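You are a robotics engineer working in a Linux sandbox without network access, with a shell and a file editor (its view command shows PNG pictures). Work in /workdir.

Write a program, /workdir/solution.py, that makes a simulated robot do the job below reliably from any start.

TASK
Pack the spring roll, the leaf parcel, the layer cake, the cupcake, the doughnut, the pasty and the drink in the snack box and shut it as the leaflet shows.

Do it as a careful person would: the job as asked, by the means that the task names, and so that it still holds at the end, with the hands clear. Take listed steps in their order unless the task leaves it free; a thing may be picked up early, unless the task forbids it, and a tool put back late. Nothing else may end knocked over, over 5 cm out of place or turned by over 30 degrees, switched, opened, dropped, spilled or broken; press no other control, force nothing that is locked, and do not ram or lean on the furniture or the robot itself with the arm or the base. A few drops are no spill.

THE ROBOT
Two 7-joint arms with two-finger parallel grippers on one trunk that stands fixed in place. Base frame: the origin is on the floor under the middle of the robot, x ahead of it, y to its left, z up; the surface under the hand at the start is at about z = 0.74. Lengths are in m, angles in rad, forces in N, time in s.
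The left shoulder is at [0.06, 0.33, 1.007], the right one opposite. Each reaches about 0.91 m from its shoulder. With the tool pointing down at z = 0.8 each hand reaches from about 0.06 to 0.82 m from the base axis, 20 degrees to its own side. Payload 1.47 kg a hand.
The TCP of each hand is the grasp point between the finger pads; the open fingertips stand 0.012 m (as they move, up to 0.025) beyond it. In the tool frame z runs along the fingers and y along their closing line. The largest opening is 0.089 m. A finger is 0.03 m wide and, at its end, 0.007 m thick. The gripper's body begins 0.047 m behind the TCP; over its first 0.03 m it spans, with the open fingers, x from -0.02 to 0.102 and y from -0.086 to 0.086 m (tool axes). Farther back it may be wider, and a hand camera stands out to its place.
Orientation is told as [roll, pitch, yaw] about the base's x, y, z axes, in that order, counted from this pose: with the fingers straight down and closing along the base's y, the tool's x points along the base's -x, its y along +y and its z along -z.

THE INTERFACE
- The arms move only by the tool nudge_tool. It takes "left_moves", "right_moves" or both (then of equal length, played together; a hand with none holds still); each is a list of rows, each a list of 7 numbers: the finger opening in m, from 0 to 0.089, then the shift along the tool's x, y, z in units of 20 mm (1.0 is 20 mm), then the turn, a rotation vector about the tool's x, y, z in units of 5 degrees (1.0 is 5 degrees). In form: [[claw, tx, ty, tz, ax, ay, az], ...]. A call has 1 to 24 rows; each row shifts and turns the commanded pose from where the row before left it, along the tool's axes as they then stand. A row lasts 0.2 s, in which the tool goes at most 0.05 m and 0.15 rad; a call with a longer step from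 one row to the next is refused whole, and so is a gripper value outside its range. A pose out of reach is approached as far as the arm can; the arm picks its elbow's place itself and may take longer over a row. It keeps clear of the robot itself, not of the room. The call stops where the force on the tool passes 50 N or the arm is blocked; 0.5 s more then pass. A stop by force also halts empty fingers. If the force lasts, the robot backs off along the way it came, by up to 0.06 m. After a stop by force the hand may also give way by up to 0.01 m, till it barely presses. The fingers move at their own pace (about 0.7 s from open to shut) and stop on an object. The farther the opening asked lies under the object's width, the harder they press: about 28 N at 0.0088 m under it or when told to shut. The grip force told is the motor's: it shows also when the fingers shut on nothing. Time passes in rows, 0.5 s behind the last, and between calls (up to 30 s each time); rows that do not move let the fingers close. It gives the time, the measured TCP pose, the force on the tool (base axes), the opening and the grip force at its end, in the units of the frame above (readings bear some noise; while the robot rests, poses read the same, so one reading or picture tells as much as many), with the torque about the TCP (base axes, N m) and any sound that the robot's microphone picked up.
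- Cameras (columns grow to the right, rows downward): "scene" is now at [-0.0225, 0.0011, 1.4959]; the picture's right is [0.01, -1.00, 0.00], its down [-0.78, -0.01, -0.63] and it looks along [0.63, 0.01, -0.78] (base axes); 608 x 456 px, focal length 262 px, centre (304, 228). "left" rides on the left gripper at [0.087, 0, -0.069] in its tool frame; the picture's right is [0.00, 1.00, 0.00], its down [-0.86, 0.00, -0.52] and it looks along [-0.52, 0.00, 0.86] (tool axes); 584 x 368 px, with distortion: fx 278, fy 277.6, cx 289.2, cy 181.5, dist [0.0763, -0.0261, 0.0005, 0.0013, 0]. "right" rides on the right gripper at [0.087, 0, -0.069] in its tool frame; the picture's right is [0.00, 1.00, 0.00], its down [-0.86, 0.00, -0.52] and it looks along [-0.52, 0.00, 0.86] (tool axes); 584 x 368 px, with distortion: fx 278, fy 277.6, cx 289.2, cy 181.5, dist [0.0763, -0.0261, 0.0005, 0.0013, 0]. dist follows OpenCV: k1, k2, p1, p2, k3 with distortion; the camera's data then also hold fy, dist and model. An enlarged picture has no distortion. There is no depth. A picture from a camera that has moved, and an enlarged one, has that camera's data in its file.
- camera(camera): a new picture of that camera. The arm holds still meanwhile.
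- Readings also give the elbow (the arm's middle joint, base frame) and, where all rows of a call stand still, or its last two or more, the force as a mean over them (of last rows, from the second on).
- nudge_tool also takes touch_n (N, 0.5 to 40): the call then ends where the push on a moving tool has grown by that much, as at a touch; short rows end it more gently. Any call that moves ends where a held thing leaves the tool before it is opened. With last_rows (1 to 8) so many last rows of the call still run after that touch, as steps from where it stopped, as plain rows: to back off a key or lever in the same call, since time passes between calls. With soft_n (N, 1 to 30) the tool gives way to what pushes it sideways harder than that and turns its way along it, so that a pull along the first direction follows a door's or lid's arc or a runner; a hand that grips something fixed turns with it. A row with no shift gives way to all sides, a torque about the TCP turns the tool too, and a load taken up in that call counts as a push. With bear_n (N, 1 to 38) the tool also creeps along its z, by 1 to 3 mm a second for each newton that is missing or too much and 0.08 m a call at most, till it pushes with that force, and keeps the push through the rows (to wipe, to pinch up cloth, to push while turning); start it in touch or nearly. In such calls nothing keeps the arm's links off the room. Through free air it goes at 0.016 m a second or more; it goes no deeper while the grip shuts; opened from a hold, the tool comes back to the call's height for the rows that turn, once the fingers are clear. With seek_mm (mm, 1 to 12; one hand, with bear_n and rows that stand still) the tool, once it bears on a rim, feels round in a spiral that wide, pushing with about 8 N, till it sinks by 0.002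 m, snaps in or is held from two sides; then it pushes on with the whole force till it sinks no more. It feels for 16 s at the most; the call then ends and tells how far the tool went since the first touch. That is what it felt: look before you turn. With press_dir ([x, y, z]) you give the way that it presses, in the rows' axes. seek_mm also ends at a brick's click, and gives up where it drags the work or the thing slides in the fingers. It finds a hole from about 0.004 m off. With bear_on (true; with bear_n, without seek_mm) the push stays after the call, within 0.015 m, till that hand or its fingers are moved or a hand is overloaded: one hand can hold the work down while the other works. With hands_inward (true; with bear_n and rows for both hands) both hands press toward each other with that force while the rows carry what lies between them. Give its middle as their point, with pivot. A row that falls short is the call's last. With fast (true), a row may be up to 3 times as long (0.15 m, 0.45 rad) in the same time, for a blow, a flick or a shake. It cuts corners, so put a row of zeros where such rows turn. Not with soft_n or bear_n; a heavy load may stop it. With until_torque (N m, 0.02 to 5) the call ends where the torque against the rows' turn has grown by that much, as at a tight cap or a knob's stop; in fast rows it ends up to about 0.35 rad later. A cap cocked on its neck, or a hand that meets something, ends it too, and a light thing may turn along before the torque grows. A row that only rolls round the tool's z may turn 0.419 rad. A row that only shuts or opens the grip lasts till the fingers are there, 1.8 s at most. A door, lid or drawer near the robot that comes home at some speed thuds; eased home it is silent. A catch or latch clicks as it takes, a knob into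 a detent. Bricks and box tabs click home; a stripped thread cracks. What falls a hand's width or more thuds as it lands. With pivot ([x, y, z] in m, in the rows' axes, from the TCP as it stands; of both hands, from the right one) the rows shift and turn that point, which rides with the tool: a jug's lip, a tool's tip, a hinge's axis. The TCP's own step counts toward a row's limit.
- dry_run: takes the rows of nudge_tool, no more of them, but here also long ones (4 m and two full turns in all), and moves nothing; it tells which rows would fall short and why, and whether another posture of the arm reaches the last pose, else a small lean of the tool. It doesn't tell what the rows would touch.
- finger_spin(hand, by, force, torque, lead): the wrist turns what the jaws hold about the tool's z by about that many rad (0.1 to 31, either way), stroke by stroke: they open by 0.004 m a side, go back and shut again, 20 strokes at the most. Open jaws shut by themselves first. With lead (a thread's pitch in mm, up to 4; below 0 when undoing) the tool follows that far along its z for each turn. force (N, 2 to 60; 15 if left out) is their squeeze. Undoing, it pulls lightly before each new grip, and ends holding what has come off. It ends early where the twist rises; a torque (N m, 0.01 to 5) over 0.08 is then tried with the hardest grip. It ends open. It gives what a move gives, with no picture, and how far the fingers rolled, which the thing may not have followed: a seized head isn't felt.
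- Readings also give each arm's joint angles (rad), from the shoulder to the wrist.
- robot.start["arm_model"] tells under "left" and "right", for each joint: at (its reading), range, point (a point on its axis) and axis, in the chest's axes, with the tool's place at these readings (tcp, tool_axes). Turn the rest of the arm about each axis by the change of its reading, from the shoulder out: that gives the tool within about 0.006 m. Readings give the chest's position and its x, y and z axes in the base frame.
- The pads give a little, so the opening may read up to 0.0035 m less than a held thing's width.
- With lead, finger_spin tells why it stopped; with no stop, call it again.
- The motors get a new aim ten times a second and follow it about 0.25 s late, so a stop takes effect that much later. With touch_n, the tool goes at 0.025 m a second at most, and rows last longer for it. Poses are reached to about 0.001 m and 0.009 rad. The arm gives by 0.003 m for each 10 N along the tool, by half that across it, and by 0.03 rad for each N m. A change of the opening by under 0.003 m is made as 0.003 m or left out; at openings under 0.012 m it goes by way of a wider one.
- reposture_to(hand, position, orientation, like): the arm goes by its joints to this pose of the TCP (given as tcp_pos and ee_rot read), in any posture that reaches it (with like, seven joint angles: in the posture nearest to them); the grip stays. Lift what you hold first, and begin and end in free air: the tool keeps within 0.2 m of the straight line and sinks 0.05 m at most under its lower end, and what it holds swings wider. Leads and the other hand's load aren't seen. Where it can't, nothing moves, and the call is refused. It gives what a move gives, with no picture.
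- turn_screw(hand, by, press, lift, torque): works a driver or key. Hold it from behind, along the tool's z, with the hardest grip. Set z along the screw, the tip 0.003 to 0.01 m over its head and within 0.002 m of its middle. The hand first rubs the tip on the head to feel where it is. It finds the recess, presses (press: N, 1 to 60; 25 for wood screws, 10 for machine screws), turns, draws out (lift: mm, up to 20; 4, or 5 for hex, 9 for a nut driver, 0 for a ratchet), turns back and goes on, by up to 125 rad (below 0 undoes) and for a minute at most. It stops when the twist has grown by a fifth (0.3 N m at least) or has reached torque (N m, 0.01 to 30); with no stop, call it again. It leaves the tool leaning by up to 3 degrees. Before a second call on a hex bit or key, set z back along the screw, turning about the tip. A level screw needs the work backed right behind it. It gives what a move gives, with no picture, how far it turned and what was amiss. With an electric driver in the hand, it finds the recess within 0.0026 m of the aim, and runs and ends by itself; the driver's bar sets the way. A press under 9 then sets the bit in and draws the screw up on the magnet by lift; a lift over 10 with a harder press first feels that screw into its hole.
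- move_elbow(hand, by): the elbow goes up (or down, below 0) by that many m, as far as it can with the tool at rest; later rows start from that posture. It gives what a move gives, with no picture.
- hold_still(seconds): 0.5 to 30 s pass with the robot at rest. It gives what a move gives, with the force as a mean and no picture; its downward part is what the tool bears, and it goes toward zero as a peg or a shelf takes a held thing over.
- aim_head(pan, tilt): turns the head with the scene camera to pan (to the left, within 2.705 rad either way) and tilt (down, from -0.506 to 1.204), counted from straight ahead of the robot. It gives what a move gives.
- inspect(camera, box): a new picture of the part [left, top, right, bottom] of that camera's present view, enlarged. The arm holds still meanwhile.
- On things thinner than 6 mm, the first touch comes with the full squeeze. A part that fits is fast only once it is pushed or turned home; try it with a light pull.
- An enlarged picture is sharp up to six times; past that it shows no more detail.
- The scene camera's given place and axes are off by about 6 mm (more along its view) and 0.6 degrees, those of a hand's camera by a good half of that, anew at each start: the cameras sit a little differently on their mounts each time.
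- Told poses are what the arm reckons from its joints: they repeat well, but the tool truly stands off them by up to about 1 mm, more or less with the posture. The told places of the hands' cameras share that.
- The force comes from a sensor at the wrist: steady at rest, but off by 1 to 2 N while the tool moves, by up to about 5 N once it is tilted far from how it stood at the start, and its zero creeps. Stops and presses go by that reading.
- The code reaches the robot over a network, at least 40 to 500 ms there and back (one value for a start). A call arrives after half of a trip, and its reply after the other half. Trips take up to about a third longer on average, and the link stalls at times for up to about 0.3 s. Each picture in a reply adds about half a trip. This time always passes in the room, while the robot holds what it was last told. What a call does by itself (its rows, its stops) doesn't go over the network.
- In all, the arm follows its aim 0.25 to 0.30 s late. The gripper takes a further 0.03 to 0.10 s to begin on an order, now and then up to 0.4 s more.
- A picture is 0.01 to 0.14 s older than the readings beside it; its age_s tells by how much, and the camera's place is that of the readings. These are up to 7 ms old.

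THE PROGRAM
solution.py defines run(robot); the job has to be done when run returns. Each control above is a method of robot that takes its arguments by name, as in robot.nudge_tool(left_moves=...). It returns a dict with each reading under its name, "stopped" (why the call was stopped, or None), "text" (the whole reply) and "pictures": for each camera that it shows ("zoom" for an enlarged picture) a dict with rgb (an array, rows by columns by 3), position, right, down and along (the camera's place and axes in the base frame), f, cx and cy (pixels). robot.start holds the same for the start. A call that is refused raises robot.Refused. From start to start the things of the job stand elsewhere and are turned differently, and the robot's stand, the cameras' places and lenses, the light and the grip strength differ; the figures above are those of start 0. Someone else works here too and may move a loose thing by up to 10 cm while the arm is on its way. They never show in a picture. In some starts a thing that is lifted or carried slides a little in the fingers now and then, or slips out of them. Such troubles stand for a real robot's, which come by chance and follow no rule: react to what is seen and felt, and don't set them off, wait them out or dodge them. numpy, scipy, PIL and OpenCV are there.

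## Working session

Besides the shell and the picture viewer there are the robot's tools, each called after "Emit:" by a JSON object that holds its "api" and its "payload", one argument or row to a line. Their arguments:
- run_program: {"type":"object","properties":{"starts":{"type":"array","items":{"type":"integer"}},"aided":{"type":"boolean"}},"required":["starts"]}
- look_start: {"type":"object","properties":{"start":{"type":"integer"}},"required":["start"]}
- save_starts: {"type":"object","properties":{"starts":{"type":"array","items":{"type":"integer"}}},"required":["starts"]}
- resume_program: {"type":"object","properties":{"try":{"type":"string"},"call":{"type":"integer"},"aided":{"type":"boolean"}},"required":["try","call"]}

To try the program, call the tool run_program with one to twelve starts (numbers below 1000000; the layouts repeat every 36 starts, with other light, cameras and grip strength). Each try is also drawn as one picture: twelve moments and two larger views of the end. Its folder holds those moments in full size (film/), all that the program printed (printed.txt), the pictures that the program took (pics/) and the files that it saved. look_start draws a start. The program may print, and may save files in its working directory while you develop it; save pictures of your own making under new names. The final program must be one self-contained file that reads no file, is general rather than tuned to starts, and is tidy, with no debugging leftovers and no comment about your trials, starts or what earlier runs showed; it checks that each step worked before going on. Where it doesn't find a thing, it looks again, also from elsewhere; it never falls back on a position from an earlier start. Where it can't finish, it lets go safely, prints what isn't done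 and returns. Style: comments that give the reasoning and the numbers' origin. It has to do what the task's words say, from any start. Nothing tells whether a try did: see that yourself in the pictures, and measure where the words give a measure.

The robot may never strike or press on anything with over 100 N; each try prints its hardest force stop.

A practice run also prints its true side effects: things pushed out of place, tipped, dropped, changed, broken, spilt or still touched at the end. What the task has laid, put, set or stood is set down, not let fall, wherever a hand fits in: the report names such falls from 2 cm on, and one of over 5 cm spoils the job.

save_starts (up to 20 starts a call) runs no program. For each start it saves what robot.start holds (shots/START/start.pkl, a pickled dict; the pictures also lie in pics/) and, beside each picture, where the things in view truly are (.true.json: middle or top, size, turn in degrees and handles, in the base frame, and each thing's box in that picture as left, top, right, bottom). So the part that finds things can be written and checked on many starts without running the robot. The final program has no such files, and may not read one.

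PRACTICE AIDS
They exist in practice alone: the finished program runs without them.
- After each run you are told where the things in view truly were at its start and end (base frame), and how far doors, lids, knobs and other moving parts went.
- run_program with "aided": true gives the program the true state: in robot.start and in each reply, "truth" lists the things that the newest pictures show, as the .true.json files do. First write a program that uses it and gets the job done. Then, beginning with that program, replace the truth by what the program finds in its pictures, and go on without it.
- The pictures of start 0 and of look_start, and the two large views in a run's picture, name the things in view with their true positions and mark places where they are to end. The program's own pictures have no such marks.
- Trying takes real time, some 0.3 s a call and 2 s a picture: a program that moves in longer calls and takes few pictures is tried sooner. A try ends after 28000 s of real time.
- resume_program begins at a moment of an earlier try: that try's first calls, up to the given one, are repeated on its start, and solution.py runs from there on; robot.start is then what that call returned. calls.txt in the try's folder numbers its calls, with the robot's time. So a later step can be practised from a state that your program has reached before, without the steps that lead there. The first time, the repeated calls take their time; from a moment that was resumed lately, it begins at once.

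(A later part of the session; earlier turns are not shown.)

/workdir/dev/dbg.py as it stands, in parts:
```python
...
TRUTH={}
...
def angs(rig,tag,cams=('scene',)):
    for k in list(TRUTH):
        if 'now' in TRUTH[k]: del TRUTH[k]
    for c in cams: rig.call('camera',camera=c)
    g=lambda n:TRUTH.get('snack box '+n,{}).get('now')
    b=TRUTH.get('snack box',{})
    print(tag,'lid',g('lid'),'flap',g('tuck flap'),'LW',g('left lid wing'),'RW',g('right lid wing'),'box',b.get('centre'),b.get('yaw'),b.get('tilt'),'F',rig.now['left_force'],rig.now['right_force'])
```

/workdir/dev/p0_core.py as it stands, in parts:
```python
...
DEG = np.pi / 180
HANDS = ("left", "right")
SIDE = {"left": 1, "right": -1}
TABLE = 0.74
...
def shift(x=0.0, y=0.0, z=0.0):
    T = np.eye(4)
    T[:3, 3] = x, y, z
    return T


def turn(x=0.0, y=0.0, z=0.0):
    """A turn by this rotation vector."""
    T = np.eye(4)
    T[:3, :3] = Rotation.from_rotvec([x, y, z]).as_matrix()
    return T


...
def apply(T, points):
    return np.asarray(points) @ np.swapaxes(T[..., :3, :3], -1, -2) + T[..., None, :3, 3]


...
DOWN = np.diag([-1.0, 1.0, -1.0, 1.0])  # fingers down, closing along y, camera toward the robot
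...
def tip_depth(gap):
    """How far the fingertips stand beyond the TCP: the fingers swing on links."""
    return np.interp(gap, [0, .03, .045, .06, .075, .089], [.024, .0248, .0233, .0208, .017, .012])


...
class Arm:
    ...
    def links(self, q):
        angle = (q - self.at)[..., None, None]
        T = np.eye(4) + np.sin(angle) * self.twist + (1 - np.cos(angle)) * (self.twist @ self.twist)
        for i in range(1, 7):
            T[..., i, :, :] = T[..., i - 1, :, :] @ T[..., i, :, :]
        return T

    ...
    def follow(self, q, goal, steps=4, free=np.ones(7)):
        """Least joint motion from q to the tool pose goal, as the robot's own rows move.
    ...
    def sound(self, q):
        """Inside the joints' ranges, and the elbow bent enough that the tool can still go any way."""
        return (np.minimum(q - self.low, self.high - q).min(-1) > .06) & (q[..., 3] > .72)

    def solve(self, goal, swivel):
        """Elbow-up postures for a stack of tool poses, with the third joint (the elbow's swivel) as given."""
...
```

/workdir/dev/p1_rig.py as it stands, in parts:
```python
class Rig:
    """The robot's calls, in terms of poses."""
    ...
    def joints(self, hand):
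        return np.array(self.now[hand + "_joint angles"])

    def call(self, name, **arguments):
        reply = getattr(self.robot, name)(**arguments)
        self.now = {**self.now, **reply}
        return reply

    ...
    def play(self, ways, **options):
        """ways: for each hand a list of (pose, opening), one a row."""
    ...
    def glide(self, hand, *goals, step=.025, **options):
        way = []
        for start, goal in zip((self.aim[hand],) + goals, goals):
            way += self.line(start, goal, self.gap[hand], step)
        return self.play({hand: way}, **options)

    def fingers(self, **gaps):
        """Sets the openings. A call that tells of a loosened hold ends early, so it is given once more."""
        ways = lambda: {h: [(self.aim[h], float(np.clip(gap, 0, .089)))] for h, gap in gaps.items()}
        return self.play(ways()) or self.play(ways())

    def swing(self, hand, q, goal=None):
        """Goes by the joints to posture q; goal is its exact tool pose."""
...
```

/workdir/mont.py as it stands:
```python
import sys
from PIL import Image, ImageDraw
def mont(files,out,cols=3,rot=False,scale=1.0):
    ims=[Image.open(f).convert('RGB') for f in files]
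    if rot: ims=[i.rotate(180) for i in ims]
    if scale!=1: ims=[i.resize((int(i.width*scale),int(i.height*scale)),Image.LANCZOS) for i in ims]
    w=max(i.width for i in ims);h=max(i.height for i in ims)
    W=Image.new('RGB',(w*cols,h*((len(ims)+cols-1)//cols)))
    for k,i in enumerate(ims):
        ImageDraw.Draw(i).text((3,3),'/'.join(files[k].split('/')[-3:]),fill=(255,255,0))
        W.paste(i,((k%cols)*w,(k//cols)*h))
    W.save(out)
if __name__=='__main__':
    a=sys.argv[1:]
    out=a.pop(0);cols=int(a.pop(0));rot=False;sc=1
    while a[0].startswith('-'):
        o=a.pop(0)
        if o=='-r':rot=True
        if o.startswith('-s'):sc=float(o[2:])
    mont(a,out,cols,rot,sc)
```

Emit:
{"api": "run_program", "payload": {
  "starts": [13],
  "aided": true
}}

```text
start 13: the program ran to its end; ended at 74 s after 52 calls; force stops 0; side effects: none; picture: runs/011_start13/film.png
truly, at the start (base frame, m): spring roll middle [0.371, -0.185, 0.753], turned 52.0 degrees; snack box inside top [0.559, -0.04, 0.742], turned -90.0 degrees; leaf parcel middle [0.332, -0.297, 0.752], turned -12.0 degrees; layer cake middle [0.569, -0.237, 0.752], turned -27.0 degrees; cupcake middle [0.602, 0.13, 0.759], turned -55.0 degrees; doughnut middle [0.708, 0.122, 0.751], turned -118.0 degrees; pasty middle [0.51, 0.17, 0.75], turned -20.0 degrees; drink middle [0.748, 0.289, 0.76], turned 67.0 degrees; snack box middle [0.555, -0.04, 0.741], turned -90.0 degrees; snack box tuck flap middle [0.629, -0.04, 0.988], turned to 0.0 degrees (shut 90.0, open 0.0); snack box right lid wing middle [0.629, -0.164, 0.886], turned to 0.0 degrees (shut 90.0, open 0.0); snack box right wall top middle [0.555, -0.144, 0.811], turned to 90.0 degrees (shut 90.0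, open 0.0); snack box left lid wing middle [0.628, 0.085, 0.886], turned to 0.0 degrees (shut 90.0, open 0.0); snack box lid middle [0.629, -0.04, 0.883], turned to 0.0 degrees (shut 90.0, open 0.0); snack box right front ear middle [0.515, -0.143, 0.774], turned to 89.6 degrees (shut 90.0, open 0.0); snack box left wall top middle [0.555, 0.064, 0.811], turned to 90.0 degrees (shut 90.0, open 0.0)
truly, at the end (base frame, m): spring roll middle [0.371, -0.185, 0.753], turned 52.0 degrees; leaf parcel middle [0.332, -0.297, 0.752], turned -12.0 degrees; layer cake middle [0.569, -0.237, 0.752], turned -27.0 degrees; cupcake middle [0.602, 0.13, 0.759], turned -55.0 degrees; doughnut middle [0.708, 0.122, 0.751], turned -118.0 degrees; pasty middle [0.51, 0.17, 0.75], turned -20.0 degrees; snack box tuck flap middle [0.499, -0.101, 0.824], turned to -19.0 degrees (shut 90.0, open 0.0); snack box lid middle [0.56, -0.019, 0.812], turned to 88.0 degrees (shut 90.0, open 0.0); snack box left wall top middle [0.476, 0.043, 0.811], turned to 89.9 degrees (shut 90.0, open 0.0); snack box front wall middle [0.516, -0.078, 0.776], turned to 90.0 degrees (shut 90.0, open 0.0); snack box left lid wing middle [0.479, 0.037, 0.785], turned to 88.7 degrees (shut 90.0, open 0.0); snack box left inner wall middle [0.478, 0.042, 0.776], turned to 89.9 degrees (shut 90.0, open 0.0); snack box left outer wall middle [0.474, 0.044, 0.776], turned to 89.6 degrees (shut 90.0, open 0.0); snack box right wall top middle [0.643, -0.08, 0.811], turned to 89.9 degrees (shut 90.0, open 0.0); snack box back wall middle [0.603, 0.04, 0.776], turned to 91.1 degrees (shut 90.0, open 0.0); snack box right lid wing middle [0.637, -0.079, 0.785], turned to 88.7 degrees (shut 90.0, open 0.0)
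truly, parts that move: snack box tuck flap turns from 90 (shut) to 0 (open) degrees: 0 at the start, -40.8 to 28.9 on the way, -19 at the end; snack box right lid wing turns from 90 (shut) to 0 (open) degrees: 0 at the start, -0.2 to 94.8 on the way, 88.7 at the end; snack box right wall top turns from 90 (shut) to 0 (open) degrees: 90 at the start, 89.8 to 90 on the way, 89.9 at the end; snack box left lid wing turns from 90 (shut) to 0 (open) degrees: 0 at the start, 0 to 94.7 on the way, 88.7 at the end; snack box lid turns from 90 (shut) to 0 (open) degrees: 0 at the start, -0.5 to 88.8 on the way, 88 at the end; snack box right front ear turns from 90 (shut) to 0 (open) degrees: 89.6 at the start, 89.6 to 89.6 on the way, 89.6 at the end; snack box left wall top turns from 90 (shut) to 0 (open) degrees: 90 at the start, 89.8 to 90 on the way, 89.9 at the end; snack box left outer wall turns from 90 (shut) to 0 (open) degrees: 89.6 at the start, 89.6 to 89.6 on the way, 89.6 at the end
gripped lid 0.1 flap 0.0 LW 0.1 RW -0.2 box [0.555, -0.04, 0.741] -90.0 0 F [0.2, 0.3, -0.3] [0.3, 0.5, -0.2]
folded lid -0.4 flap -0.0 LW 94.7 RW 94.8 box [0.556, -0.04, 0.741] -90.0 0 F [0.2, -1.3, -0.3] [0.3, 0.6, -0.4]
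lowered lid None flap 0.0 LW 94.0 RW 94.4 box [0.556, -0.04, 0.741] -90.0 0 F [-1.1, 0.2, -0.1] [1.4, -1.0, -0.3]
[ 0.476  0.106  0.19   2.365 -1.766  0.545  2.306] [ 1.246 -0.021 -0.77   2.498 -1.997  0.438  2.403]
left off lid 38.2 flap 0.0 LW 87.4 RW 93.7 box [0.557, -0.04, 0.741] -91.0 0 F [-1.3, -1.5, -0.9] [1.7, 0.5, 0.6]
above lid 38.2 flap 0.0 LW None RW 93.5 box [0.558, -0.04, 0.741] -91.0 0 F [0.2, -0.2, 0.3] [1.2, 0.9, 0.3]
flap lid 44.7 flap 28.9 LW 88.1 RW 92.8 box [0.559, -0.042, 0.746] -92.0 4 F [-11.2, 4.3, 24.8] [11.4, 0.9, -8.3]
   !! t=40 right hand out of reach, approached as far as the arm can: row 1 (row 1: the arm can't take that pose from this posture; short by 0.0 m and 0.07 rad)
   !! t=40 stopped in row 1 (left hand): the held thing left the tool; the commanded pose is now the measured one
right off lid 48.1 flap -0.4 LW 88.2 RW 88.2 box [0.531, -0.048, 0.741] -83.0 0 F [0.7, -0.5, 1.5] [0.3, 0.1, -0.9]
lid 58 lid 71.7 flap -20.5 LW 88.6 RW 88.6 box [0.564, -0.057, 0.773] -63.0 18 F [0.4, 0.4, 5.3] [0.4, -0.3, -3.2]
lid 66 lid 82.0 flap -32.0 LW 88.8 RW 88.8 box [0.572, -0.055, 0.79] -57.0 28 F [1.1, 0.7, 6.4] [-0.4, -0.4, -2.8]
lid 75 lid 88.8 flap -40.6 LW 88.8 RW None box [0.571, -0.053, 0.796] -56.0 31 F [-0.8, 4.7, 24.5] [-1.4, -3.1, -4.5]
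free lid 76.7 flap -21.7 LW 88.6 RW 88.6 box [0.567, -0.033, 0.781] -41.0 23 F [-0.4, -0.4, 1.0] [1.0, -0.1, -0.6]
pressed lid 88.0 flap -19.0 LW 88.7 RW 88.7 box [0.56, -0.018, 0.741] -36.0 0 F [0.2, -1.1, 1.0] [1.2, 0.4, 0.1]
end lid 88.0 flap -19.0 LW 88.7 RW 88.7 box [0.56, -0.018, 0.741] -36.0 0 F [0.0, -0.3, -0.2] [1.1, 0.4, 0.1]
end lid 88.0 flap -19.0 LW 88.7 RW 88.7 box [0.56, -0.018, 0.741] -36.0 0 F [0.0, -0.4, -0.2] [1.1, 0.3, 0.1]
```

```bash
cd /workdir; ls runs/011_start13/pics | grep png | tr '\n' ' '; cat runs/011_start13/calls.txt | tr '\n' ';'; python3 mont.py pics/a.png 3 runs/011_start13/pics/0{15,16,20,23,24,25}*.png
```

```text
000_left.png 000_right.png 000_scene.png 008_scene.png 010_scene.png 013_scene.png 016_scene.png 017_right.png 022_scene.png 026_scene.png 027_right.png 028_left.png 033_scene.png 034_right.png 036_scene.png 037_right.png 039_scene.png 040_right.png 042_scene.png 043_right.png 045_scene.png 046_right.png 051_scene.png 052_right.png 054_scene.png 055_right.png 056_left.png 059_scene.png 1 1.7 s nudge_tool;2 4.2 s reposture_to;3 6.6 s reposture_to;4 7.9 s nudge_tool;5 9.3 s nudge_tool;6 10.6 s nudge_tool;7 10.8 s camera;8 15.6 s nudge_tool;9 15.8 s camera;10 21.0 s nudge_tool;11 21.2 s camera;12 22.4 s nudge_tool;13 23.9 s nudge_tool;14 24.0 s camera;15 24.3 s camera;16 26.0 s nudge_tool;17 28.6 s reposture_to;18 30.0 s nudge_tool;19 30.2 s camera;20 31.4 s nudge_tool;21 36.5 s nudge_tool;22 36.7 s camera;23 36.9 s camera;24 37.2 s camera;25 40.0 s nudge_tool;26 40.9 s nudge_tool;27 42.5 s nudge_tool;28 42.6 s camera;29 42.9 s camera;30 45.3 s nudge_tool;31 45.5 s camera;32 45.8 s camera;33 48.2 s nudge_tool;34 48.4 s camera;35 48.7 s camera;36 51.1 s nudge_tool;37 51.3 s camera;38 51.5 s camera;39 53.1 s nudge_tool;40 53.3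 s camera;41 53.6 s camera;42 55.6 s nudge_tool;43 57.0 s nudge_tool;44 60.3 s nudge_tool;45 60.5 s camera;46 60.7 s camera;47 62.2 s nudge_tool;48 62.4 s camera;49 62.6 s camera;50 62.9 s camera;51 73.7 s hold_still;52 73.8 s camera;Traceback (most recent call last):
  File "/workdir/mont.py", line 20, in <module>
    mont(a,out,cols,rot,sc)
    ~~~~^^^^^^^^^^^^^^^^^^^
  File "/workdir/mont.py", line 4, in mont
    ims=[Image.open(f).convert('RGB') for f in files]
         ~~~~~~~~~~^^^
    fp = builtins.open(filename, "rb")
FileNotFoundError: [Errno 2] No such file or directory: 'runs/011_start13/pics/015*.png'
```

View /workdir/runs/011_start13/film.png

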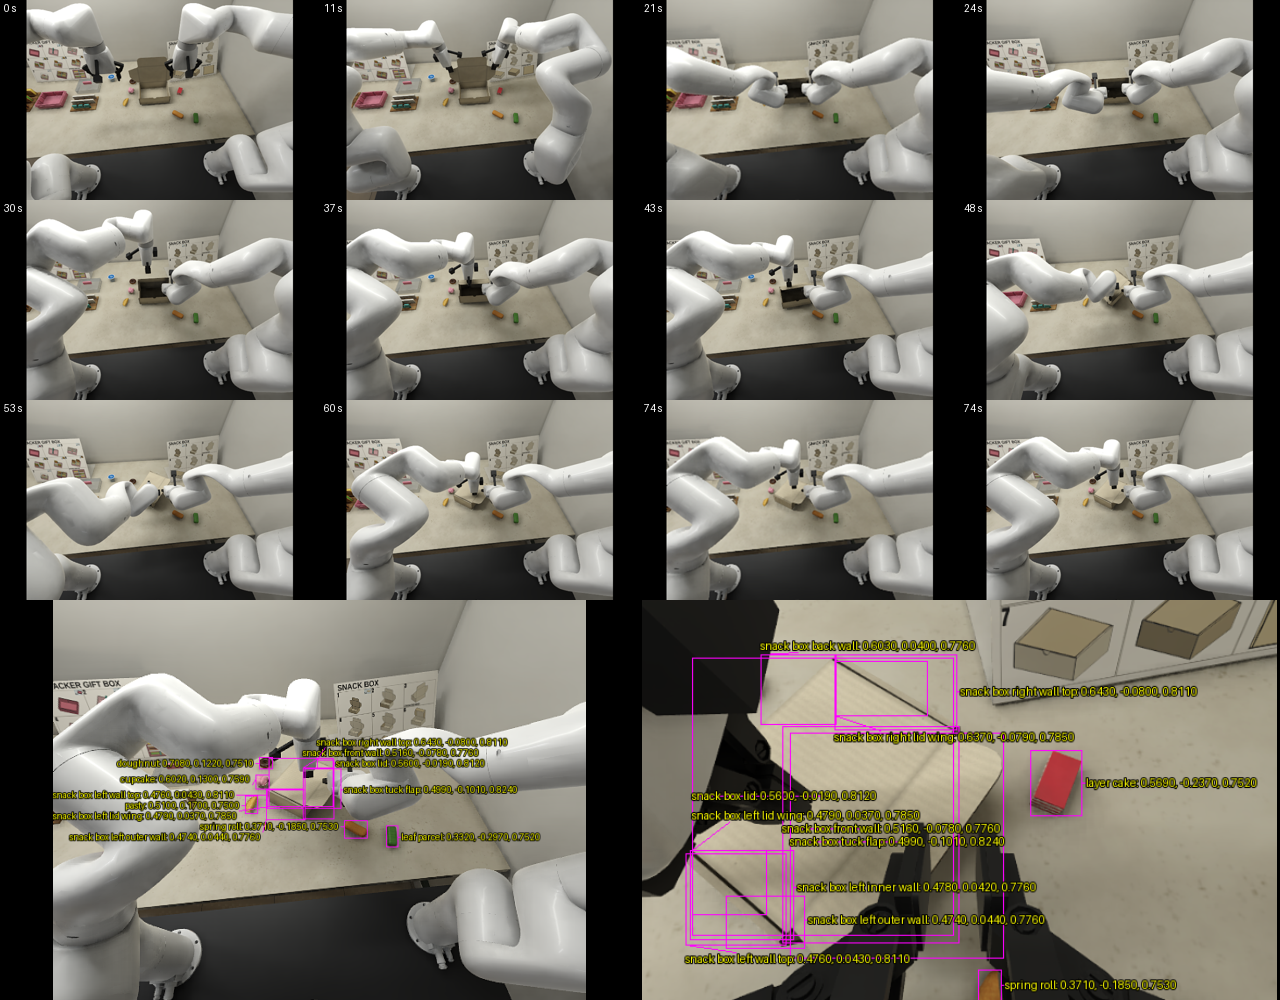

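```bash
cd /workdir/dev; cat > geo.py <<'EOF'

def lid_frame(box,lid): return box@shift(.074,0,.071)@turn(y=-lid)
def wing_frame(box,lid,fold,side): return lid_frame(box,lid)@shift(y=side*.0975)@turn(z=side*fold)
def flap_frame(box,lid,fold): return lid_frame(box,lid)@shift(z=.145)@turn(y=-fold)
def wing_grip(box,lid,fold,side,back=0,lean=12*DEG,s=.047,t=.133):
    return wing_frame(box,lid,fold,side)@shift(0,side*s,t)@turn(x=-side*lean)@turn(z=side*90*DEG)@DOWN@shift(z=-back)
def vee(box,lid,fold,side,d=.04,gap=.047,up=0,v=.0):
    tip=(flap_frame(box,lid,fold)@shift(.001+up,side*v,d))[:3,3]
    T=lid_frame(box,lid)@turn(y=36*DEG)@turn(z=-side*90*DEG)@DOWN
    T[:3,3]=tip
    return T@shift(0,gap/2*side,-tip_depth(gap))
def best_posture(rig,h,way):
    a=rig.arm[h]; best=None
    for sw in(-.6,-.3,0,.3,.6):
        q,ok=a.solve(way[0][None],sw); q=q0=q[0]; good=ok[0]; mx=0
        for T in way:
            q2,ok=a.follow(q,T); mx=max(mx,np.abs(q2-q).max()); q=q2; good&=ok&a.sound(q)
            mx=max(mx,.15+3*(.24-SIDE[h]*apply(a.links(q)[3],[a.point[3]])[0,1]))
        if good and (best is None or mx<best[0]): best=mx,q0
    return best[1]
def side_view(rig,h,box):
    T=box@shift(-.03,SIDE[h]*.24,.2)@turn(x=-SIDE[h]*35*DEG)@turn(z=SIDE[h]*-90*DEG)@DOWN
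    rig.swing(h,best_posture(rig,h,[T]),T)
EOF
cat > e6.py <<'EOF'

def run(robot):
    rig=Rig(robot); box=shift(.555,-.04,TABLE); L=40; rig.gap={'left':0,'right':0}
    rig.fingers(left=.02,right=.02)
    rig.play({h:[(wing_grip(box,L*DEG,90*DEG,SIDE[h],b),.02) for b in(.02,.04,.06)] for h in HANDS})
    rig.play({h:[(shift(0,SIDE[h]*.02*k,.02*k)@rig.aim[h],.02) for k in range(1,6)] for h in HANDS})
    side_view(rig,'right',box); angs(rig,'off',('scene','right'))
    L=TRUTH['snack box lid']['now']; d=.05; g=.059
    way=[vee(box,L*DEG,0,1,d,g,up=.04)]+[vee(box,L*DEG,f*DEG,1,d,g) for f in range(0,109,6)]+[vee(box,l*DEG,108*DEG,1,d,g) for l in np.arange(L,76,3)]
    rig.swing('left',best_posture(rig,'left',way),way[0]); rig.fingers(left=g)
    rig.glide('left',vee(box,L*DEG,0,1,d,g,up=.01)); rig.call('hold_still',seconds=1); angs(rig,'above',('right',))
    for a,b in((0,15),(15,30),(30,50),(50,70),(70,90),(90,108)):
        rig.play({'left':[(vee(box,L*DEG,f*DEG,1,d,g),g) for f in np.linspace(a,b,5)]}); rig.call('hold_still',seconds=1); angs(rig,'flap %d'%b,('right',))
    for a,b in((L,50),(50,58),(58,66),(66,72)):
        rig.play({'left':[(vee(box,l*DEG,108*DEG,1,d,g),g) for l in np.linspace(a,b,6)]}); rig.call('hold_still',seconds=1); angs(rig,'lid %d'%b,('right',))
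    rig.glide('left',rig.aim['left']@shift(z=-.06)); angs(rig,'free',('scene','right'))
EOF
cat p0_core.py p1_rig.py dbg.py geo.py e6.py > ../solution.py
```

```text
(no output)
```

Emit:
{"api": "resume_program", "payload": {
  "try": "011_start13",
  "call": 11,
  "aided": true
}}

```text
start 13: the program crashed; ended at 30 s after 6 calls; force stops 0; side effects: none; picture: runs/012_start13/film.png
truly, at the start (base frame, m): spring roll middle [0.371, -0.185, 0.753], turned 52.0 degrees; snack box inside top [0.559, -0.04, 0.742], turned -90.0 degrees; leaf parcel middle [0.332, -0.297, 0.752], turned -12.0 degrees; layer cake middle [0.569, -0.237, 0.752], turned -27.0 degrees; cupcake middle [0.602, 0.13, 0.759], turned -55.0 degrees; doughnut middle [0.708, 0.122, 0.751], turned -118.0 degrees; pasty middle [0.51, 0.17, 0.75], turned -20.0 degrees; drink middle [0.748, 0.289, 0.76], turned 67.0 degrees; snack box middle [0.555, -0.04, 0.741], turned -90.0 degrees; snack box tuck flap middle [0.629, -0.04, 0.988], turned to 0.0 degrees (shut 90.0, open 0.0); snack box right lid wing middle [0.629, -0.164, 0.886], turned to 0.0 degrees (shut 90.0, open 0.0); snack box right wall top middle [0.555, -0.144, 0.811], turned to 90.0 degrees (shut 90.0, open 0.0); snack box left lid wing middle [0.628, 0.085, 0.886], turned to 0.0 degrees (shut 90.0, open 0.0); snack box lid middle [0.629, -0.04, 0.883], turned to 0.0 degrees (shut 90.0, open 0.0); snack box right front ear middle [0.515, -0.143, 0.774], turned to 89.6 degrees (shut 90.0, open 0.0); snack box left wall top middle [0.555, 0.064, 0.811], turned to 90.0 degrees (shut 90.0, open 0.0)
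truly, at the end (base frame, m): spring roll middle [0.371, -0.185, 0.753], turned 52.0 degrees; snack box inside top [0.475, -0.04, 0.742], turned -90.0 degrees; leaf parcel middle [0.332, -0.297, 0.752], turned -12.0 degrees; layer cake middle [0.569, -0.237, 0.752], turned -27.0 degrees; cupcake middle [0.602, 0.13, 0.759], turned -55.0 degrees; doughnut middle [0.708, 0.122, 0.751], turned -118.0 degrees; pasty middle [0.51, 0.17, 0.75], turned -20.0 degrees; drink middle [0.748, 0.289, 0.76], turned 67.0 degrees; snack box middle [0.471, -0.04, 0.741], turned -90.0 degrees; snack box right lid wing middle [0.504, -0.154, 0.878], turned to 53.8 degrees (shut 90.0, open 0.0); snack box left lid wing middle [0.504, 0.074, 0.878], turned to 53.5 degrees (shut 90.0, open 0.0); snack box right wall top middle [0.47, -0.144, 0.811], turned to 89.9 degrees (shut 90.0, open 0.0); snack box tuck flap middle [0.5, -0.04, 0.982], turned to -0.0 degrees (shut 90.0, open 0.0); snack box right outer wall middle [0.47, -0.146, 0.776], turned to 89.6 degrees (shut 90.0, open 0.0); snack box right inner wall middle [0.47, -0.141, 0.776], turned to 89.9 degrees (shut 90.0, open 0.0); snack box left wall top middle [0.471, 0.064, 0.811], turned to 89.9 degrees (shut 90.0, open 0.0)
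truly, parts that move: snack box tuck flap turns from 90 (shut) to 0 (open) degrees: 0 at the start, 0 to 0 on the way, -0 at the end; snack box right lid wing turns from 90 (shut) to 0 (open) degrees: 0 at the start, -0.2 to 94.8 on the way, 53.8 at the end; snack box right wall top turns from 90 (shut) to 0 (open) degrees: 90 at the start, 89.9 to 90 on the way, 89.9 at the end; snack box left lid wing turns from 90 (shut) to 0 (open) degrees: 0 at the start, 0 to 94.7 on the way, 53.5 at the end; snack box lid turns from 90 (shut) to 0 (open) degrees: 0 at the start, -0.5 to 13.9 on the way, 13.9 at the end; snack box right front ear turns from 90 (shut) to 0 (open) degrees: 89.6 at the start, 89.6 to 89.6 on the way, 89.6 at the end; snack box left wall top turns from 90 (shut) to 0 (open) degrees: 90 at the start, 89.9 to 90 on the way, 89.9 at the end; snack box left outer wall turns from 90 (shut) to 0 (open) degrees: 89.6 at the start, 89.6 to 89.6 on the way, 89.6 at the end
off lid None flap -0.0 LW 53.5 RW 53.8 box [0.471, -0.04, 0.741] -90.0 0 F [-1.4, -1.3, -1.0] [-0.1, 0.8, 0.1]
Traceback (most recent call last):
  File "solution.py", line 285, in run
    L=TRUTH['snack box lid']['now']; d=.05; g=.059
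      ~~~~~^^^^^^^^^^^^^^^^^
KeyError: 'snack box lid'
```

View /workdir/runs/012_start13/film.png

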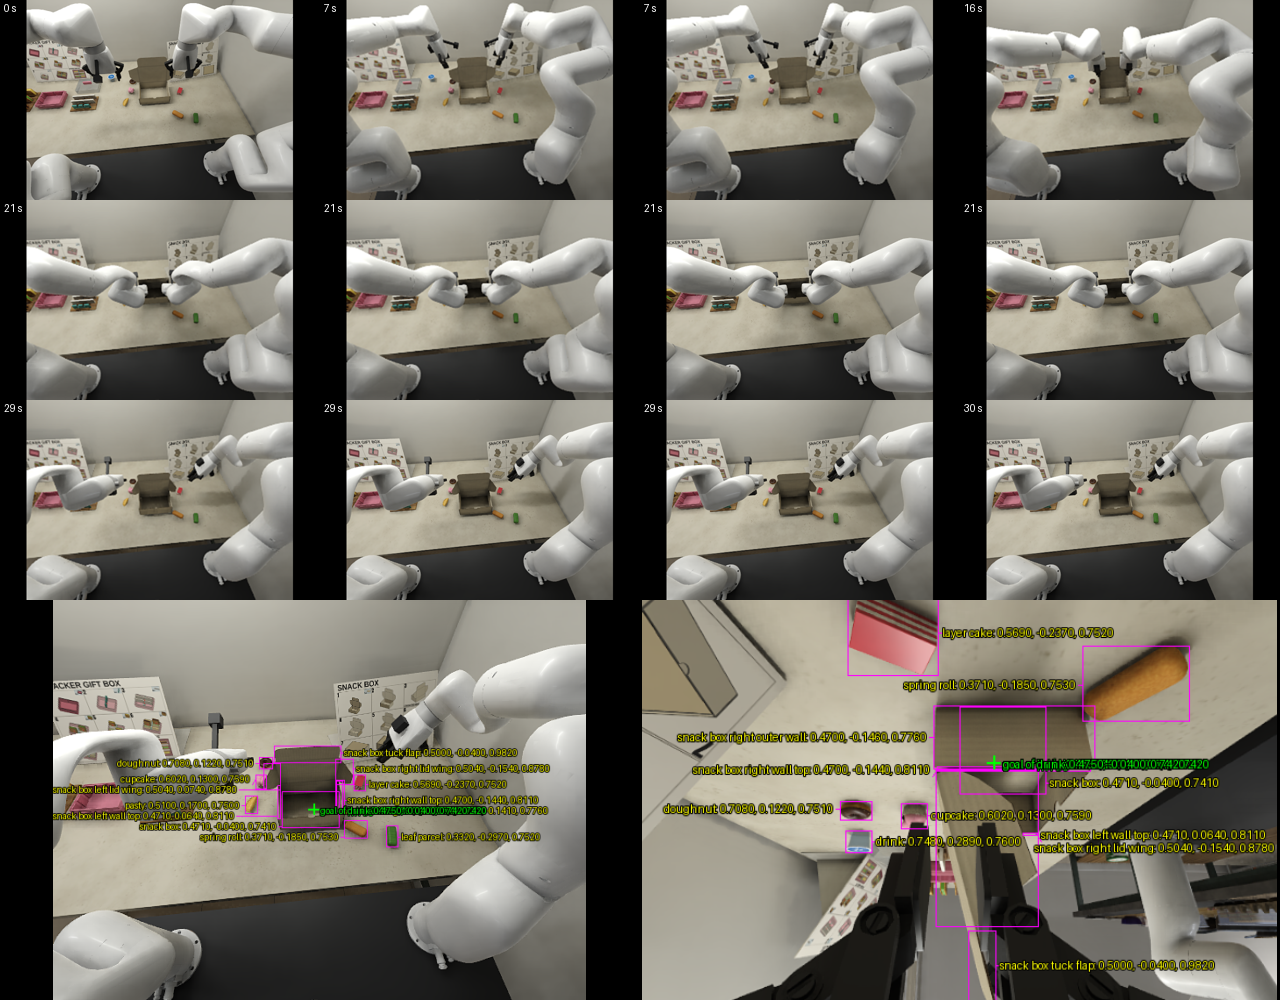

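```bash
cd /workdir/dev; cat > e6.py <<'EOF'

def run(robot):
    rig=Rig(robot); box=shift(.555,-.04,TABLE); L=40; rig.gap={'left':0,'right':0}
    C=('scene','right','left')
    angs(rig,'held',C)
    rig.fingers(left=.03); angs(rig,'left open',C)
    rig.fingers(right=.03); angs(rig,'both open',C)
    rig.call('hold_still',seconds=3); angs(rig,'3 s',C)
    for b in (.01,.02,.04):
        rig.play({h:[(wing_grip(box,L*DEG,92*DEG,SIDE[h],b),.03)] for h in HANDS}); angs(rig,'back %g'%b,C)
EOF
cat p0_core.py p1_rig.py dbg.py geo.py e6.py > ../solution.py
```

```text
(no output)
```

Emit:
{"api": "resume_program", "payload": {
  "try": "011_start13",
  "call": 11,
  "aided": true
}}

```text
start 13: the program ran to its end; ended at 36 s after 27 calls; force stops 0; side effects: none; picture: runs/013_start13/film.png
truly, at the start (base frame, m): spring roll middle [0.371, -0.185, 0.753], turned 52.0 degrees; snack box inside top [0.559, -0.04, 0.742], turned -90.0 degrees; leaf parcel middle [0.332, -0.297, 0.752], turned -12.0 degrees; layer cake middle [0.569, -0.237, 0.752], turned -27.0 degrees; cupcake middle [0.602, 0.13, 0.759], turned -55.0 degrees; doughnut middle [0.708, 0.122, 0.751], turned -118.0 degrees; pasty middle [0.51, 0.17, 0.75], turned -20.0 degrees; drink middle [0.748, 0.289, 0.76], turned 67.0 degrees; snack box middle [0.555, -0.04, 0.741], turned -90.0 degrees; snack box tuck flap middle [0.629, -0.04, 0.988], turned to 0.0 degrees (shut 90.0, open 0.0); snack box right lid wing middle [0.629, -0.164, 0.886], turned to 0.0 degrees (shut 90.0, open 0.0); snack box right wall top middle [0.555, -0.144, 0.811], turned to 90.0 degrees (shut 90.0, open 0.0); snack box left lid wing middle [0.628, 0.085, 0.886], turned to 0.0 degrees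 (shut 90.0, open 0.0); snack box lid middle [0.629, -0.04, 0.883], turned to 0.0 degrees (shut 90.0, open 0.0); snack box right front ear middle [0.515, -0.143, 0.774], turned to 89.6 degrees (shut 90.0, open 0.0); snack box left wall top middle [0.555, 0.064, 0.811], turned to 90.0 degrees (shut 90.0, open 0.0)
truly, at the end (base frame, m): spring roll middle [0.371, -0.185, 0.753], turned 52.0 degrees; snack box inside top [0.561, -0.038, 0.742], turned -91.0 degrees; leaf parcel middle [0.332, -0.297, 0.752], turned -12.0 degrees; layer cake middle [0.569, -0.237, 0.752], turned -27.0 degrees; cupcake middle [0.602, 0.13, 0.759], turned -55.0 degrees; doughnut middle [0.708, 0.122, 0.751], turned -118.0 degrees; pasty middle [0.51, 0.17, 0.75], turned -20.0 degrees; drink middle [0.748, 0.289, 0.76], turned 67.0 degrees; snack box middle [0.557, -0.038, 0.741], turned -91.0 degrees; snack box right lid wing middle [0.583, -0.151, 0.875], turned to 54.3 degrees (shut 90.0, open 0.0); snack box left lid wing middle [0.586, 0.075, 0.875], turned to 53.8 degrees (shut 90.0, open 0.0); snack box right wall top middle [0.555, -0.141, 0.811], turned to 89.9 degrees (shut 90.0, open 0.0); snack box left wall top middle [0.558, 0.066, 0.811], turned to 89.9 degrees (shut 90.0, open 0.0); snack box right front ear middle [0.515, -0.141, 0.774], turned to 89.6 degrees (shut 90.0, open 0.0); snack box left front ear middle [0.518, 0.066, 0.774], turned to 89.6 degrees (shut 90.0, open 0.0); snack box right inner wall middle [0.555, -0.139, 0.776], turned to 89.9 degrees (shut 90.0, open 0.0)
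truly, parts that move: snack box tuck flap turns from 90 (shut) to 0 (open) degrees: 0 at the start, 0 to 0 on the way, 0 at the end; snack box right lid wing turns from 90 (shut) to 0 (open) degrees: 0 at the start, 0 to 94.4 on the way, 54.3 at the end; snack box right wall top turns from 90 (shut) to 0 (open) degrees: 90 at the start, 89.9 to 90 on the way, 89.9 at the end; snack box left lid wing turns from 90 (shut) to 0 (open) degrees: 0 at the start, 0 to 94 on the way, 53.8 at the end; snack box lid turns from 90 (shut) to 0 (open) degrees: 0 at the start, 0 to 0 on the way, 0 at the end; snack box right front ear turns from 90 (shut) to 0 (open) degrees: 89.6 at the start, 89.6 to 89.6 on the way, 89.6 at the end; snack box left wall top turns from 90 (shut) to 0 (open) degrees: 90 at the start, 89.9 to 90 on the way, 89.9 at the end; snack box left inner wall turns from 90 (shut) to 0 (open) degrees: 89.9 at the start, 89.9 to 89.9 on the way, 89.9 at the end
held lid None flap 0.0 LW 94.0 RW 94.4 box [0.556, -0.04, 0.741] -90.0 0 F [-0.9, 0.1, -0.4] [1.2, -1.1, 0.1]
left open lid None flap 0.0 LW 87.4 RW 93.7 box [0.557, -0.04, 0.741] -90.0 0 F [-1.3, -1.3, -1.0] [1.4, 0.8, 0.5]
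both open lid None flap None LW 53.8 RW 54.3 box [0.557, -0.038, 0.741] -91.0 0 F [-1.3, -1.3, -1.0] [1.5, 0.7, -0.3]
3 s lid None flap None LW 53.8 RW 54.3 box [0.557, -0.038, 0.741] -91.0 0 F [-1.4, -1.4, -0.9] [1.1, 0.5, -0.5]
back 0.01 lid None flap None LW 53.8 RW 54.3 box [0.557, -0.038, 0.741] -91.0 0 F [-1.5, -1.4, -0.7] [1.1, 0.4, 0.2]
back 0.02 lid None flap None LW 53.8 RW 54.3 box [0.557, -0.038, 0.741] -91.0 0 F [-1.5, -1.4, -1.1] [1.1, 0.4, -0.2]
back 0.04 lid None flap None LW 53.8 RW 54.3 box [0.557, -0.038, 0.741] -91.0 0 F [-1.5, -1.5, -1.1] [0.9, 0.9, -0.3]
```

```bash
cd /workdir/dev; python3 - <<'EOF'
s=open('dbg.py').read()
s=s.replace("    b=TRUTH.get('snack box',{})\n","    b=TRUTH.get('snack box',{})\n    f=TRUTH.get('snack box tuck flap')\n    if f: tag+=' [lid %.1f]'%np.degrees(np.arccos(min(1,(f['pivot'][2]-.811)/.145)))\n")
open('dbg.py','w').write(s)
EOF
cat > e6.py <<'EOF'

def run(robot):
    rig=Rig(robot); box=shift(.555,-.04,TABLE); L=40; rig.gap={'left':0,'right':0}
    rig.fingers(left=.03); rig.glide('left',wing_grip(box,L*DEG,92*DEG,1,.05),shift(0,.05,.08)@wing_grip(box,L*DEG,92*DEG,1,.05))
    d=.05; g=.059
    way=[vee(box,L*DEG,0,1,d,g,up=.04)]+[vee(box,L*DEG,f*DEG,1,d,g) for f in range(0,109,6)]+[vee(box,l*DEG,108*DEG,1,d,g) for l in np.arange(L,76,3)]
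    rig.swing('left',best_posture(rig,'left',way),way[0]); rig.fingers(left=g)
    rig.call('hold_still',seconds=1); angs(rig,'above',('scene',))
    rig.glide('left',vee(box,L*DEG,0,1,d,g,up=.003),step=.01); rig.call('hold_still',seconds=1); angs(rig,'touch',('scene',))
    rig.fingers(right=.03); angs(rig,'right open',('scene','left'))
    rig.glide('right',wing_grip(box,L*DEG,92*DEG,-1,.05),shift(0,-.12,.06)@wing_grip(box,L*DEG,92*DEG,-1,.05))
    T=box@shift(-.03,-.25,.22)@turn(x=30*DEG)@turn(z=-90*DEG)@DOWN
    rig.swing('right',best_posture(rig,'right',[T]),T); angs(rig,'off',('scene','right'))
    L=45
    for a,b in((0,15),(15,30),(30,50),(50,70),(70,90),(90,108)):
        rig.play({'left':[(vee(box,L*DEG,f*DEG,1,d,g),g) for f in np.linspace(a,b,5)]}); rig.call('hold_still',seconds=1); angs(rig,'flap %d'%b,('right',))
    for a,b in((L,50),(50,58),(58,66),(66,71)):
        rig.play({'left':[(vee(box,l*DEG,108*DEG,1,d,g),g) for l in np.linspace(a,b,6)]}); rig.call('hold_still',seconds=1); angs(rig,'lid %d'%b,('right',))
    rig.glide('left',rig.aim['left']@shift(z=-.06)); angs(rig,'free',('scene','right'))
EOF
cat p0_core.py p1_rig.py dbg.py geo.py e6.py > ../solution.py
```

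```text
(no output)
```

Emit:
{"api": "resume_program", "payload": {
  "try": "011_start13",
  "call": 11,
  "aided": true
}}

```text
start 13: the program ran to its end; ended at 84 s after 49 calls; force stops 0; side effects: none; picture: runs/014_start13/film.png
truly, at the start (base frame, m): spring roll middle [0.371, -0.185, 0.753], turned 52.0 degrees; snack box inside top [0.559, -0.04, 0.742], turned -90.0 degrees; leaf parcel middle [0.332, -0.297, 0.752], turned -12.0 degrees; layer cake middle [0.569, -0.237, 0.752], turned -27.0 degrees; cupcake middle [0.602, 0.13, 0.759], turned -55.0 degrees; doughnut middle [0.708, 0.122, 0.751], turned -118.0 degrees; pasty middle [0.51, 0.17, 0.75], turned -20.0 degrees; drink middle [0.748, 0.289, 0.76], turned 67.0 degrees; snack box middle [0.555, -0.04, 0.741], turned -90.0 degrees; snack box tuck flap middle [0.629, -0.04, 0.988], turned to 0.0 degrees (shut 90.0, open 0.0); snack box right lid wing middle [0.629, -0.164, 0.886], turned to 0.0 degrees (shut 90.0, open 0.0); snack box right wall top middle [0.555, -0.144, 0.811], turned to 90.0 degrees (shut 90.0, open 0.0); snack box left lid wing middle [0.628, 0.085, 0.886], turned to 0.0 degrees (shut 90.0, open 0.0); snack box lid middle [0.629, -0.04, 0.883], turned to 0.0 degrees (shut 90.0, open 0.0); snack box right front ear middle [0.515, -0.143, 0.774], turned to 89.6 degrees (shut 90.0, open 0.0); snack box left wall top middle [0.555, 0.064, 0.811], turned to 90.0 degrees (shut 90.0, open 0.0)
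truly, at the end (base frame, m): spring roll middle [0.371, -0.185, 0.753], turned 52.0 degrees; leaf parcel middle [0.332, -0.297, 0.752], turned -12.0 degrees; layer cake middle [0.569, -0.237, 0.752], turned -27.0 degrees; drink middle [0.748, 0.289, 0.76], turned 67.0 degrees; snack box tuck flap middle [0.451, -0.039, 0.812], turned to 0.6 degrees (shut 90.0, open 0.0); snack box front wall middle [0.482, -0.039, 0.776], turned to 90.2 degrees (shut 90.0, open 0.0); snack box lid middle [0.556, -0.04, 0.811], turned to 88.8 degrees (shut 90.0, open 0.0); snack box right wall top middle [0.555, -0.143, 0.811], turned to 89.8 degrees (shut 90.0, open 0.0); snack box right lid wing middle [0.553, -0.138, 0.784], turned to 88.9 degrees (shut 90.0, open 0.0); snack box right outer wall middle [0.555, -0.146, 0.776], turned to 89.6 degrees (shut 90.0, open 0.0); snack box back wall middle [0.629, -0.04, 0.776], turned to 90.8 degrees (shut 90.0, open 0.0); snack box leaflet middle [0.802, -0.375, 0.873], turned -81.0 degrees
truly, parts that move: snack box tuck flap turns from 90 (shut) to 0 (open) degrees: 0 at the start, 0 to 4.8 on the way, 0.6 at the end; snack box right lid wing turns from 90 (shut) to 0 (open) degrees: 0 at the start, 0 to 94.4 on the way, 88.9 at the end; snack box right wall top turns from 90 (shut) to 0 (open) degrees: 90 at the start, 89.8 to 90 on the way, 89.8 at the end; snack box left lid wing turns from 90 (shut) to 0 (open) degrees: 0 at the start, 0 to 94 on the way, 88.9 at the end; snack box lid turns from 90 (shut) to 0 (open) degrees: 0 at the start, 0 to 88.8 on the way, 88.8 at the end; snack box right front ear turns from 90 (shut) to 0 (open) degrees: 89.6 at the start, 89.6 to 89.6 on the way, 89.6 at the end; snack box left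 wall top turns from 90 (shut) to 0 (open) degrees: 90 at the start, 89.8 to 90 on the way, 89.8 at the end; snack box left inner wall turns from 90 (shut) to 0 (open) degrees: 89.9 at the start, 89.9 to 89.9 on the way, 89.9 at the end
above [lid 39.4] lid 38.2 flap 0.0 LW None RW 93.5 box [0.558, -0.04, 0.741] -91.0 0 F [-0.3, -0.1, 0.1] [1.2, 0.4, 0.4]
touch [lid 39.4] lid 38.3 flap 4.8 LW None RW 93.5 box [0.557, -0.04, 0.741] -91.0 0 F [0.1, -0.5, 0.9] [0.8, 0.6, -0.4]
right open [lid 39.4] lid 38.4 flap 4.4 LW None RW 87.5 box [0.557, -0.039, 0.741] -91.0 0 F [-0.2, -0.3, 0.6] [0.8, 0.3, -0.1]
off [lid 40.0] lid 38.6 flap 3.8 LW 87.5 RW 87.5 box [0.557, -0.039, 0.741] -90.0 0 F [-0.5, -0.1, 1.3] [-0.3, 0.7, 0.0]
flap 15 [lid 49.1] lid 48.0 flap 4.5 LW 88.2 RW 88.2 box [0.558, -0.039, 0.741] -90.0 0 F [-0.1, -0.7, 0.6] [-0.5, 0.3, 0.0]
flap 30 [lid 53.1] lid 52.0 flap 3.9 LW 88.3 RW 88.3 box [0.558, -0.039, 0.741] -90.0 0 F [-0.1, -0.5, 0.5] [-0.1, 0.3, 0.3]
flap 50 [lid 57.9] lid 56.9 flap 3.1 LW 88.4 RW 88.4 box [0.558, -0.039, 0.741] -90.0 0 F [0.1, -0.8, 0.7] [-0.1, 0.4, 0.2]
flap 70 [lid 62.5] lid 61.3 flap 2.4 LW 88.5 RW 88.5 box [0.558, -0.039, 0.741] -90.0 0 F [0.0, -0.4, 0.5] [-0.2, 0.5, 0.4]
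flap 90 [lid 65.6] lid 64.5 flap 1.9 LW 88.6 RW 88.6 box [0.558, -0.039, 0.741] -90.0 0 F [0.3, -0.6, 0.4] [-0.2, 0.4, 0.0]
flap 108 [lid 67.3] lid 66.0 flap 1.7 LW 88.6 RW 88.6 box [0.558, -0.039, 0.741] -90.0 0 F [0.1, -0.3, 0.4] [-0.2, 0.3, 0.3]
lid 50 [lid 71.9] lid 70.6 flap 1.6 LW 88.7 RW 88.7 box [0.557, -0.039, 0.741] -90.0 0 F [0.1, -0.7, 0.8] [-0.4, 0.5, 0.2]
lid 58 [lid 79.3] lid 78.3 flap 1.5 LW 88.8 RW 88.8 box [0.554, -0.039, 0.741] -90.0 0 F [-0.1, -0.5, 0.2] [-0.3, 0.5, 0.1]
lid 66 [lid 87.6] lid 86.7 flap 1.5 LW 88.9 RW 88.9 box [0.553, -0.039, 0.741] -90.0 0 F [0.1, -0.8, 0.5] [-0.3, 0.5, 0.1]
lid 71 [lid 89.6] lid 88.8 flap 0.6 LW 88.9 RW 88.9 box [0.556, -0.04, 0.741] -90.0 0 F [-2.2, -0.5, 4.0] [-0.2, 0.5, 0.0]
free [lid 89.6] lid 88.8 flap 0.6 LW None RW 88.9 box [0.556, -0.04, 0.741] -90.0 0 F [-0.3, -1.0, 0.0] [-0.2, 0.3, 0.2]
```

```bash
cd /workdir/dev; cat >> geo.py <<'EOF'
def fork(box,lid,side,back=0,gap=.08):
    T=np.eye(4); T[:3,:3]=np.transpose([[0,0,1],np.cross([0,-side,0],[0,0,1]),[0,-side,0]])
    return lid_frame(box,lid)@shift(-.0625+gap/2,side*(.087+tip_depth(gap)+back),.103)@T
EOF
cat > e6.py <<'EOF'

def run(robot):
    rig=Rig(robot); box=shift(.555,-.04,TABLE); L=40; rig.gap={'left':0,'right':0}; S=47
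    rig.fingers(left=.03); rig.glide('left',wing_grip(box,L*DEG,92*DEG,1,.04),shift(0,.1,.02)@wing_grip(box,L*DEG,92*DEG,1,.04))
    way=[fork(box,S*DEG,1,b) for b in(.07,.035,0)]
    rig.swing('left',best_posture(rig,'left',way),way[0]); rig.fingers(left=.08); print(rig.joints('left'))
    rig.glide('left',way[-1]); angs(rig,'fork',('scene','left'))
    rig.fingers(right=.03); angs(rig,'right open',('left',))
    rig.glide('right',wing_grip(box,L*DEG,92*DEG,-1,.04),shift(0,-.05,.08)@wing_grip(box,L*DEG,92*DEG,-1,.04))
    d=.05; g=.059; L=S
    way=[vee(box,L*DEG,0,-1,d,g,up=.06)]+[vee(box,L*DEG,f*DEG,-1,d,g) for f in range(0,109,6)]+[vee(box,l*DEG,108*DEG,-1,d,g) for l in np.arange(L,76,3)]
    rig.swing('right',best_posture(rig,'right',way),way[0]); rig.fingers(right=g)
    rig.call('hold_still',seconds=1); angs(rig,'above',('left',))
    rig.glide('right',vee(box,L*DEG,0,-1,d,g,up=.005),step=.01); rig.call('hold_still',seconds=1); angs(rig,'touch',('left',))
    for a,b in((0,15),(15,30),(30,50),(50,70),(70,90),(90,108)):
        rig.play({'right':[(vee(box,L*DEG,f*DEG,-1,d,g),g) for f in np.linspace(a,b,5)]}); rig.call('hold_still',seconds=1); angs(rig,'flap %d'%b,('left',))
    rig.glide('left',fork(box,S*DEG,1,.07)); angs(rig,'fork out',('left','scene'))
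    for a,b in((L,52),(52,58),(58,66),(66,70)):
        rig.play({'right':[(vee(box,l*DEG,108*DEG,-1,d,g),g) for l in np.linspace(a,b,6)]}); rig.call('hold_still',seconds=1); angs(rig,'lid %d'%b,('left',))
    rig.glide('right',rig.aim['right']@shift(z=-.06)); angs(rig,'free',('scene','left'))
EOF
cat p0_core.py p1_rig.py dbg.py geo.py e6.py > ../solution.py
```

```text
(no output)
```

Emit:
{"api": "resume_program", "payload": {
  "try": "011_start13",
  "call": 11,
  "aided": true
}}

```text
start 13: the program crashed; ended at 36 s after 10 calls; force stops 0; side effects: snack box left dust is still touched; picture: runs/015_start13/film.png
truly, at the start (base frame, m): spring roll middle [0.371, -0.185, 0.753], turned 52.0 degrees; snack box inside top [0.559, -0.04, 0.742], turned -90.0 degrees; leaf parcel middle [0.332, -0.297, 0.752], turned -12.0 degrees; layer cake middle [0.569, -0.237, 0.752], turned -27.0 degrees; cupcake middle [0.602, 0.13, 0.759], turned -55.0 degrees; doughnut middle [0.708, 0.122, 0.751], turned -118.0 degrees; pasty middle [0.51, 0.17, 0.75], turned -20.0 degrees; drink middle [0.748, 0.289, 0.76], turned 67.0 degrees; snack box middle [0.555, -0.04, 0.741], turned -90.0 degrees; snack box tuck flap middle [0.629, -0.04, 0.988], turned to 0.0 degrees (shut 90.0, open 0.0); snack box right lid wing middle [0.629, -0.164, 0.886], turned to 0.0 degrees (shut 90.0, open 0.0); snack box right wall top middle [0.555, -0.144, 0.811], turned to 90.0 degrees (shut 90.0, open 0.0); snack box left lid wing middle [0.628, 0.085, 0.886], turned to 0.0 degrees (shut 90.0, open 0.0); snack box lid middle [0.629, -0.04, 0.883], turned to 0.0 degrees (shut 90.0, open 0.0); snack box right front ear middle [0.515, -0.143, 0.774], turned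 to 89.6 degrees (shut 90.0, open 0.0); snack box left wall top middle [0.555, 0.064, 0.811], turned to 90.0 degrees (shut 90.0, open 0.0)
truly, at the end (base frame, m): spring roll middle [0.371, -0.185, 0.753], turned 52.0 degrees; snack box inside top [0.548, -0.053, 0.742], turned -96.0 degrees; leaf parcel middle [0.332, -0.297, 0.752], turned -12.0 degrees; layer cake middle [0.569, -0.237, 0.752], turned -27.0 degrees; cupcake middle [0.602, 0.13, 0.759], turned -55.0 degrees; doughnut middle [0.708, 0.122, 0.751], turned -118.0 degrees; pasty middle [0.51, 0.17, 0.75], turned -20.0 degrees; drink middle [0.748, 0.289, 0.76], turned 67.0 degrees; snack box middle [0.544, -0.053, 0.741], turned -96.0 degrees; snack box left lid wing middle [0.565, 0.045, 0.862], turned to 85.7 degrees (shut 90.0, open 0.0); snack box left wall top middle [0.554, 0.051, 0.811], turned to 89.9 degrees (shut 90.0, open 0.0); snack box left outer wall middle [0.555, 0.053, 0.776], turned to 89.6 degrees (shut 90.0, open 0.0); snack box left inner wall middle [0.554, 0.048, 0.776], turned to 89.9 degrees (shut 90.0, open 0.0); snack box left front ear middle [0.515, 0.055, 0.774], turned to 89.6 degrees (shut 90.0, open 0.0); snack box lid middle [0.579, -0.056, 0.874], turned to 29.0 degrees (shut 90.0, open 0.0); snack box right lid wing middle [0.544, -0.153, 0.862], turned to 85.7 degrees (shut 90.0, open 0.0)
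truly, parts that move: snack box tuck flap turns from 90 (shut) to 0 (open) degrees: 0 at the start, 0 to 0 on the way, 0 at the end; snack box right lid wing turns from 90 (shut) to 0 (open) degrees: 0 at the start, 0 to 94.4 on the way, 85.7 at the end; snack box right wall top turns from 90 (shut) to 0 (open) degrees: 90 at the start, 89.9 to 90 on the way, 89.9 at the end; snack box left lid wing turns from 90 (shut) to 0 (open) degrees: 0 at the start, 0 to 94 on the way, 85.7 at the end; snack box lid turns from 90 (shut) to 0 (open) degrees: 0 at the start, 0 to 38.2 on the way, 29 at the end; snack box right front ear turns from 90 (shut) to 0 (open) degrees: 89.6 at the start, 89.6 to 89.6 on the way, 89.6 at the end; snack box left wall top turns from 90 (shut) to 0 (open) degrees: 90 at the start, 89.9 to 90 on the way, 89.9 at the end; snack box left inner wall turns from 90 (shut) to 0 (open) degrees: 89.9 at the start, 89.9 to 89.9 on the way, 89.9 at the end
[-0.374  0.698  0.297  2.004  1.354  1.468  2.81 ]
fork [lid 40.0] lid None flap 0.0 LW 87.5 RW 94.2 box [0.559, -0.045, 0.741] -91.0 0 F [0.2, 6.4, -1.6] [0.7, -5.0, 0.2]
right open lid None flap None LW 87.4 RW 90.2 box [0.557, -0.05, 0.741] -91.0 0 F [-0.2, 0.3, -2.6] [1.0, 0.2, -0.3]
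Traceback (most recent call last):
  File "solution.py", line 294, in run
    rig.swing('right',best_posture(rig,'right',way),way[0]); rig.fingers(right=g)
                      ~~~~~~~~~~~~^^^^^^^^^^^^^^^^^
  File "solution.py", line 276, in best_posture
    return best[1]
           ~~~~^^^
TypeError: 'NoneType' object is not subscriptable
```

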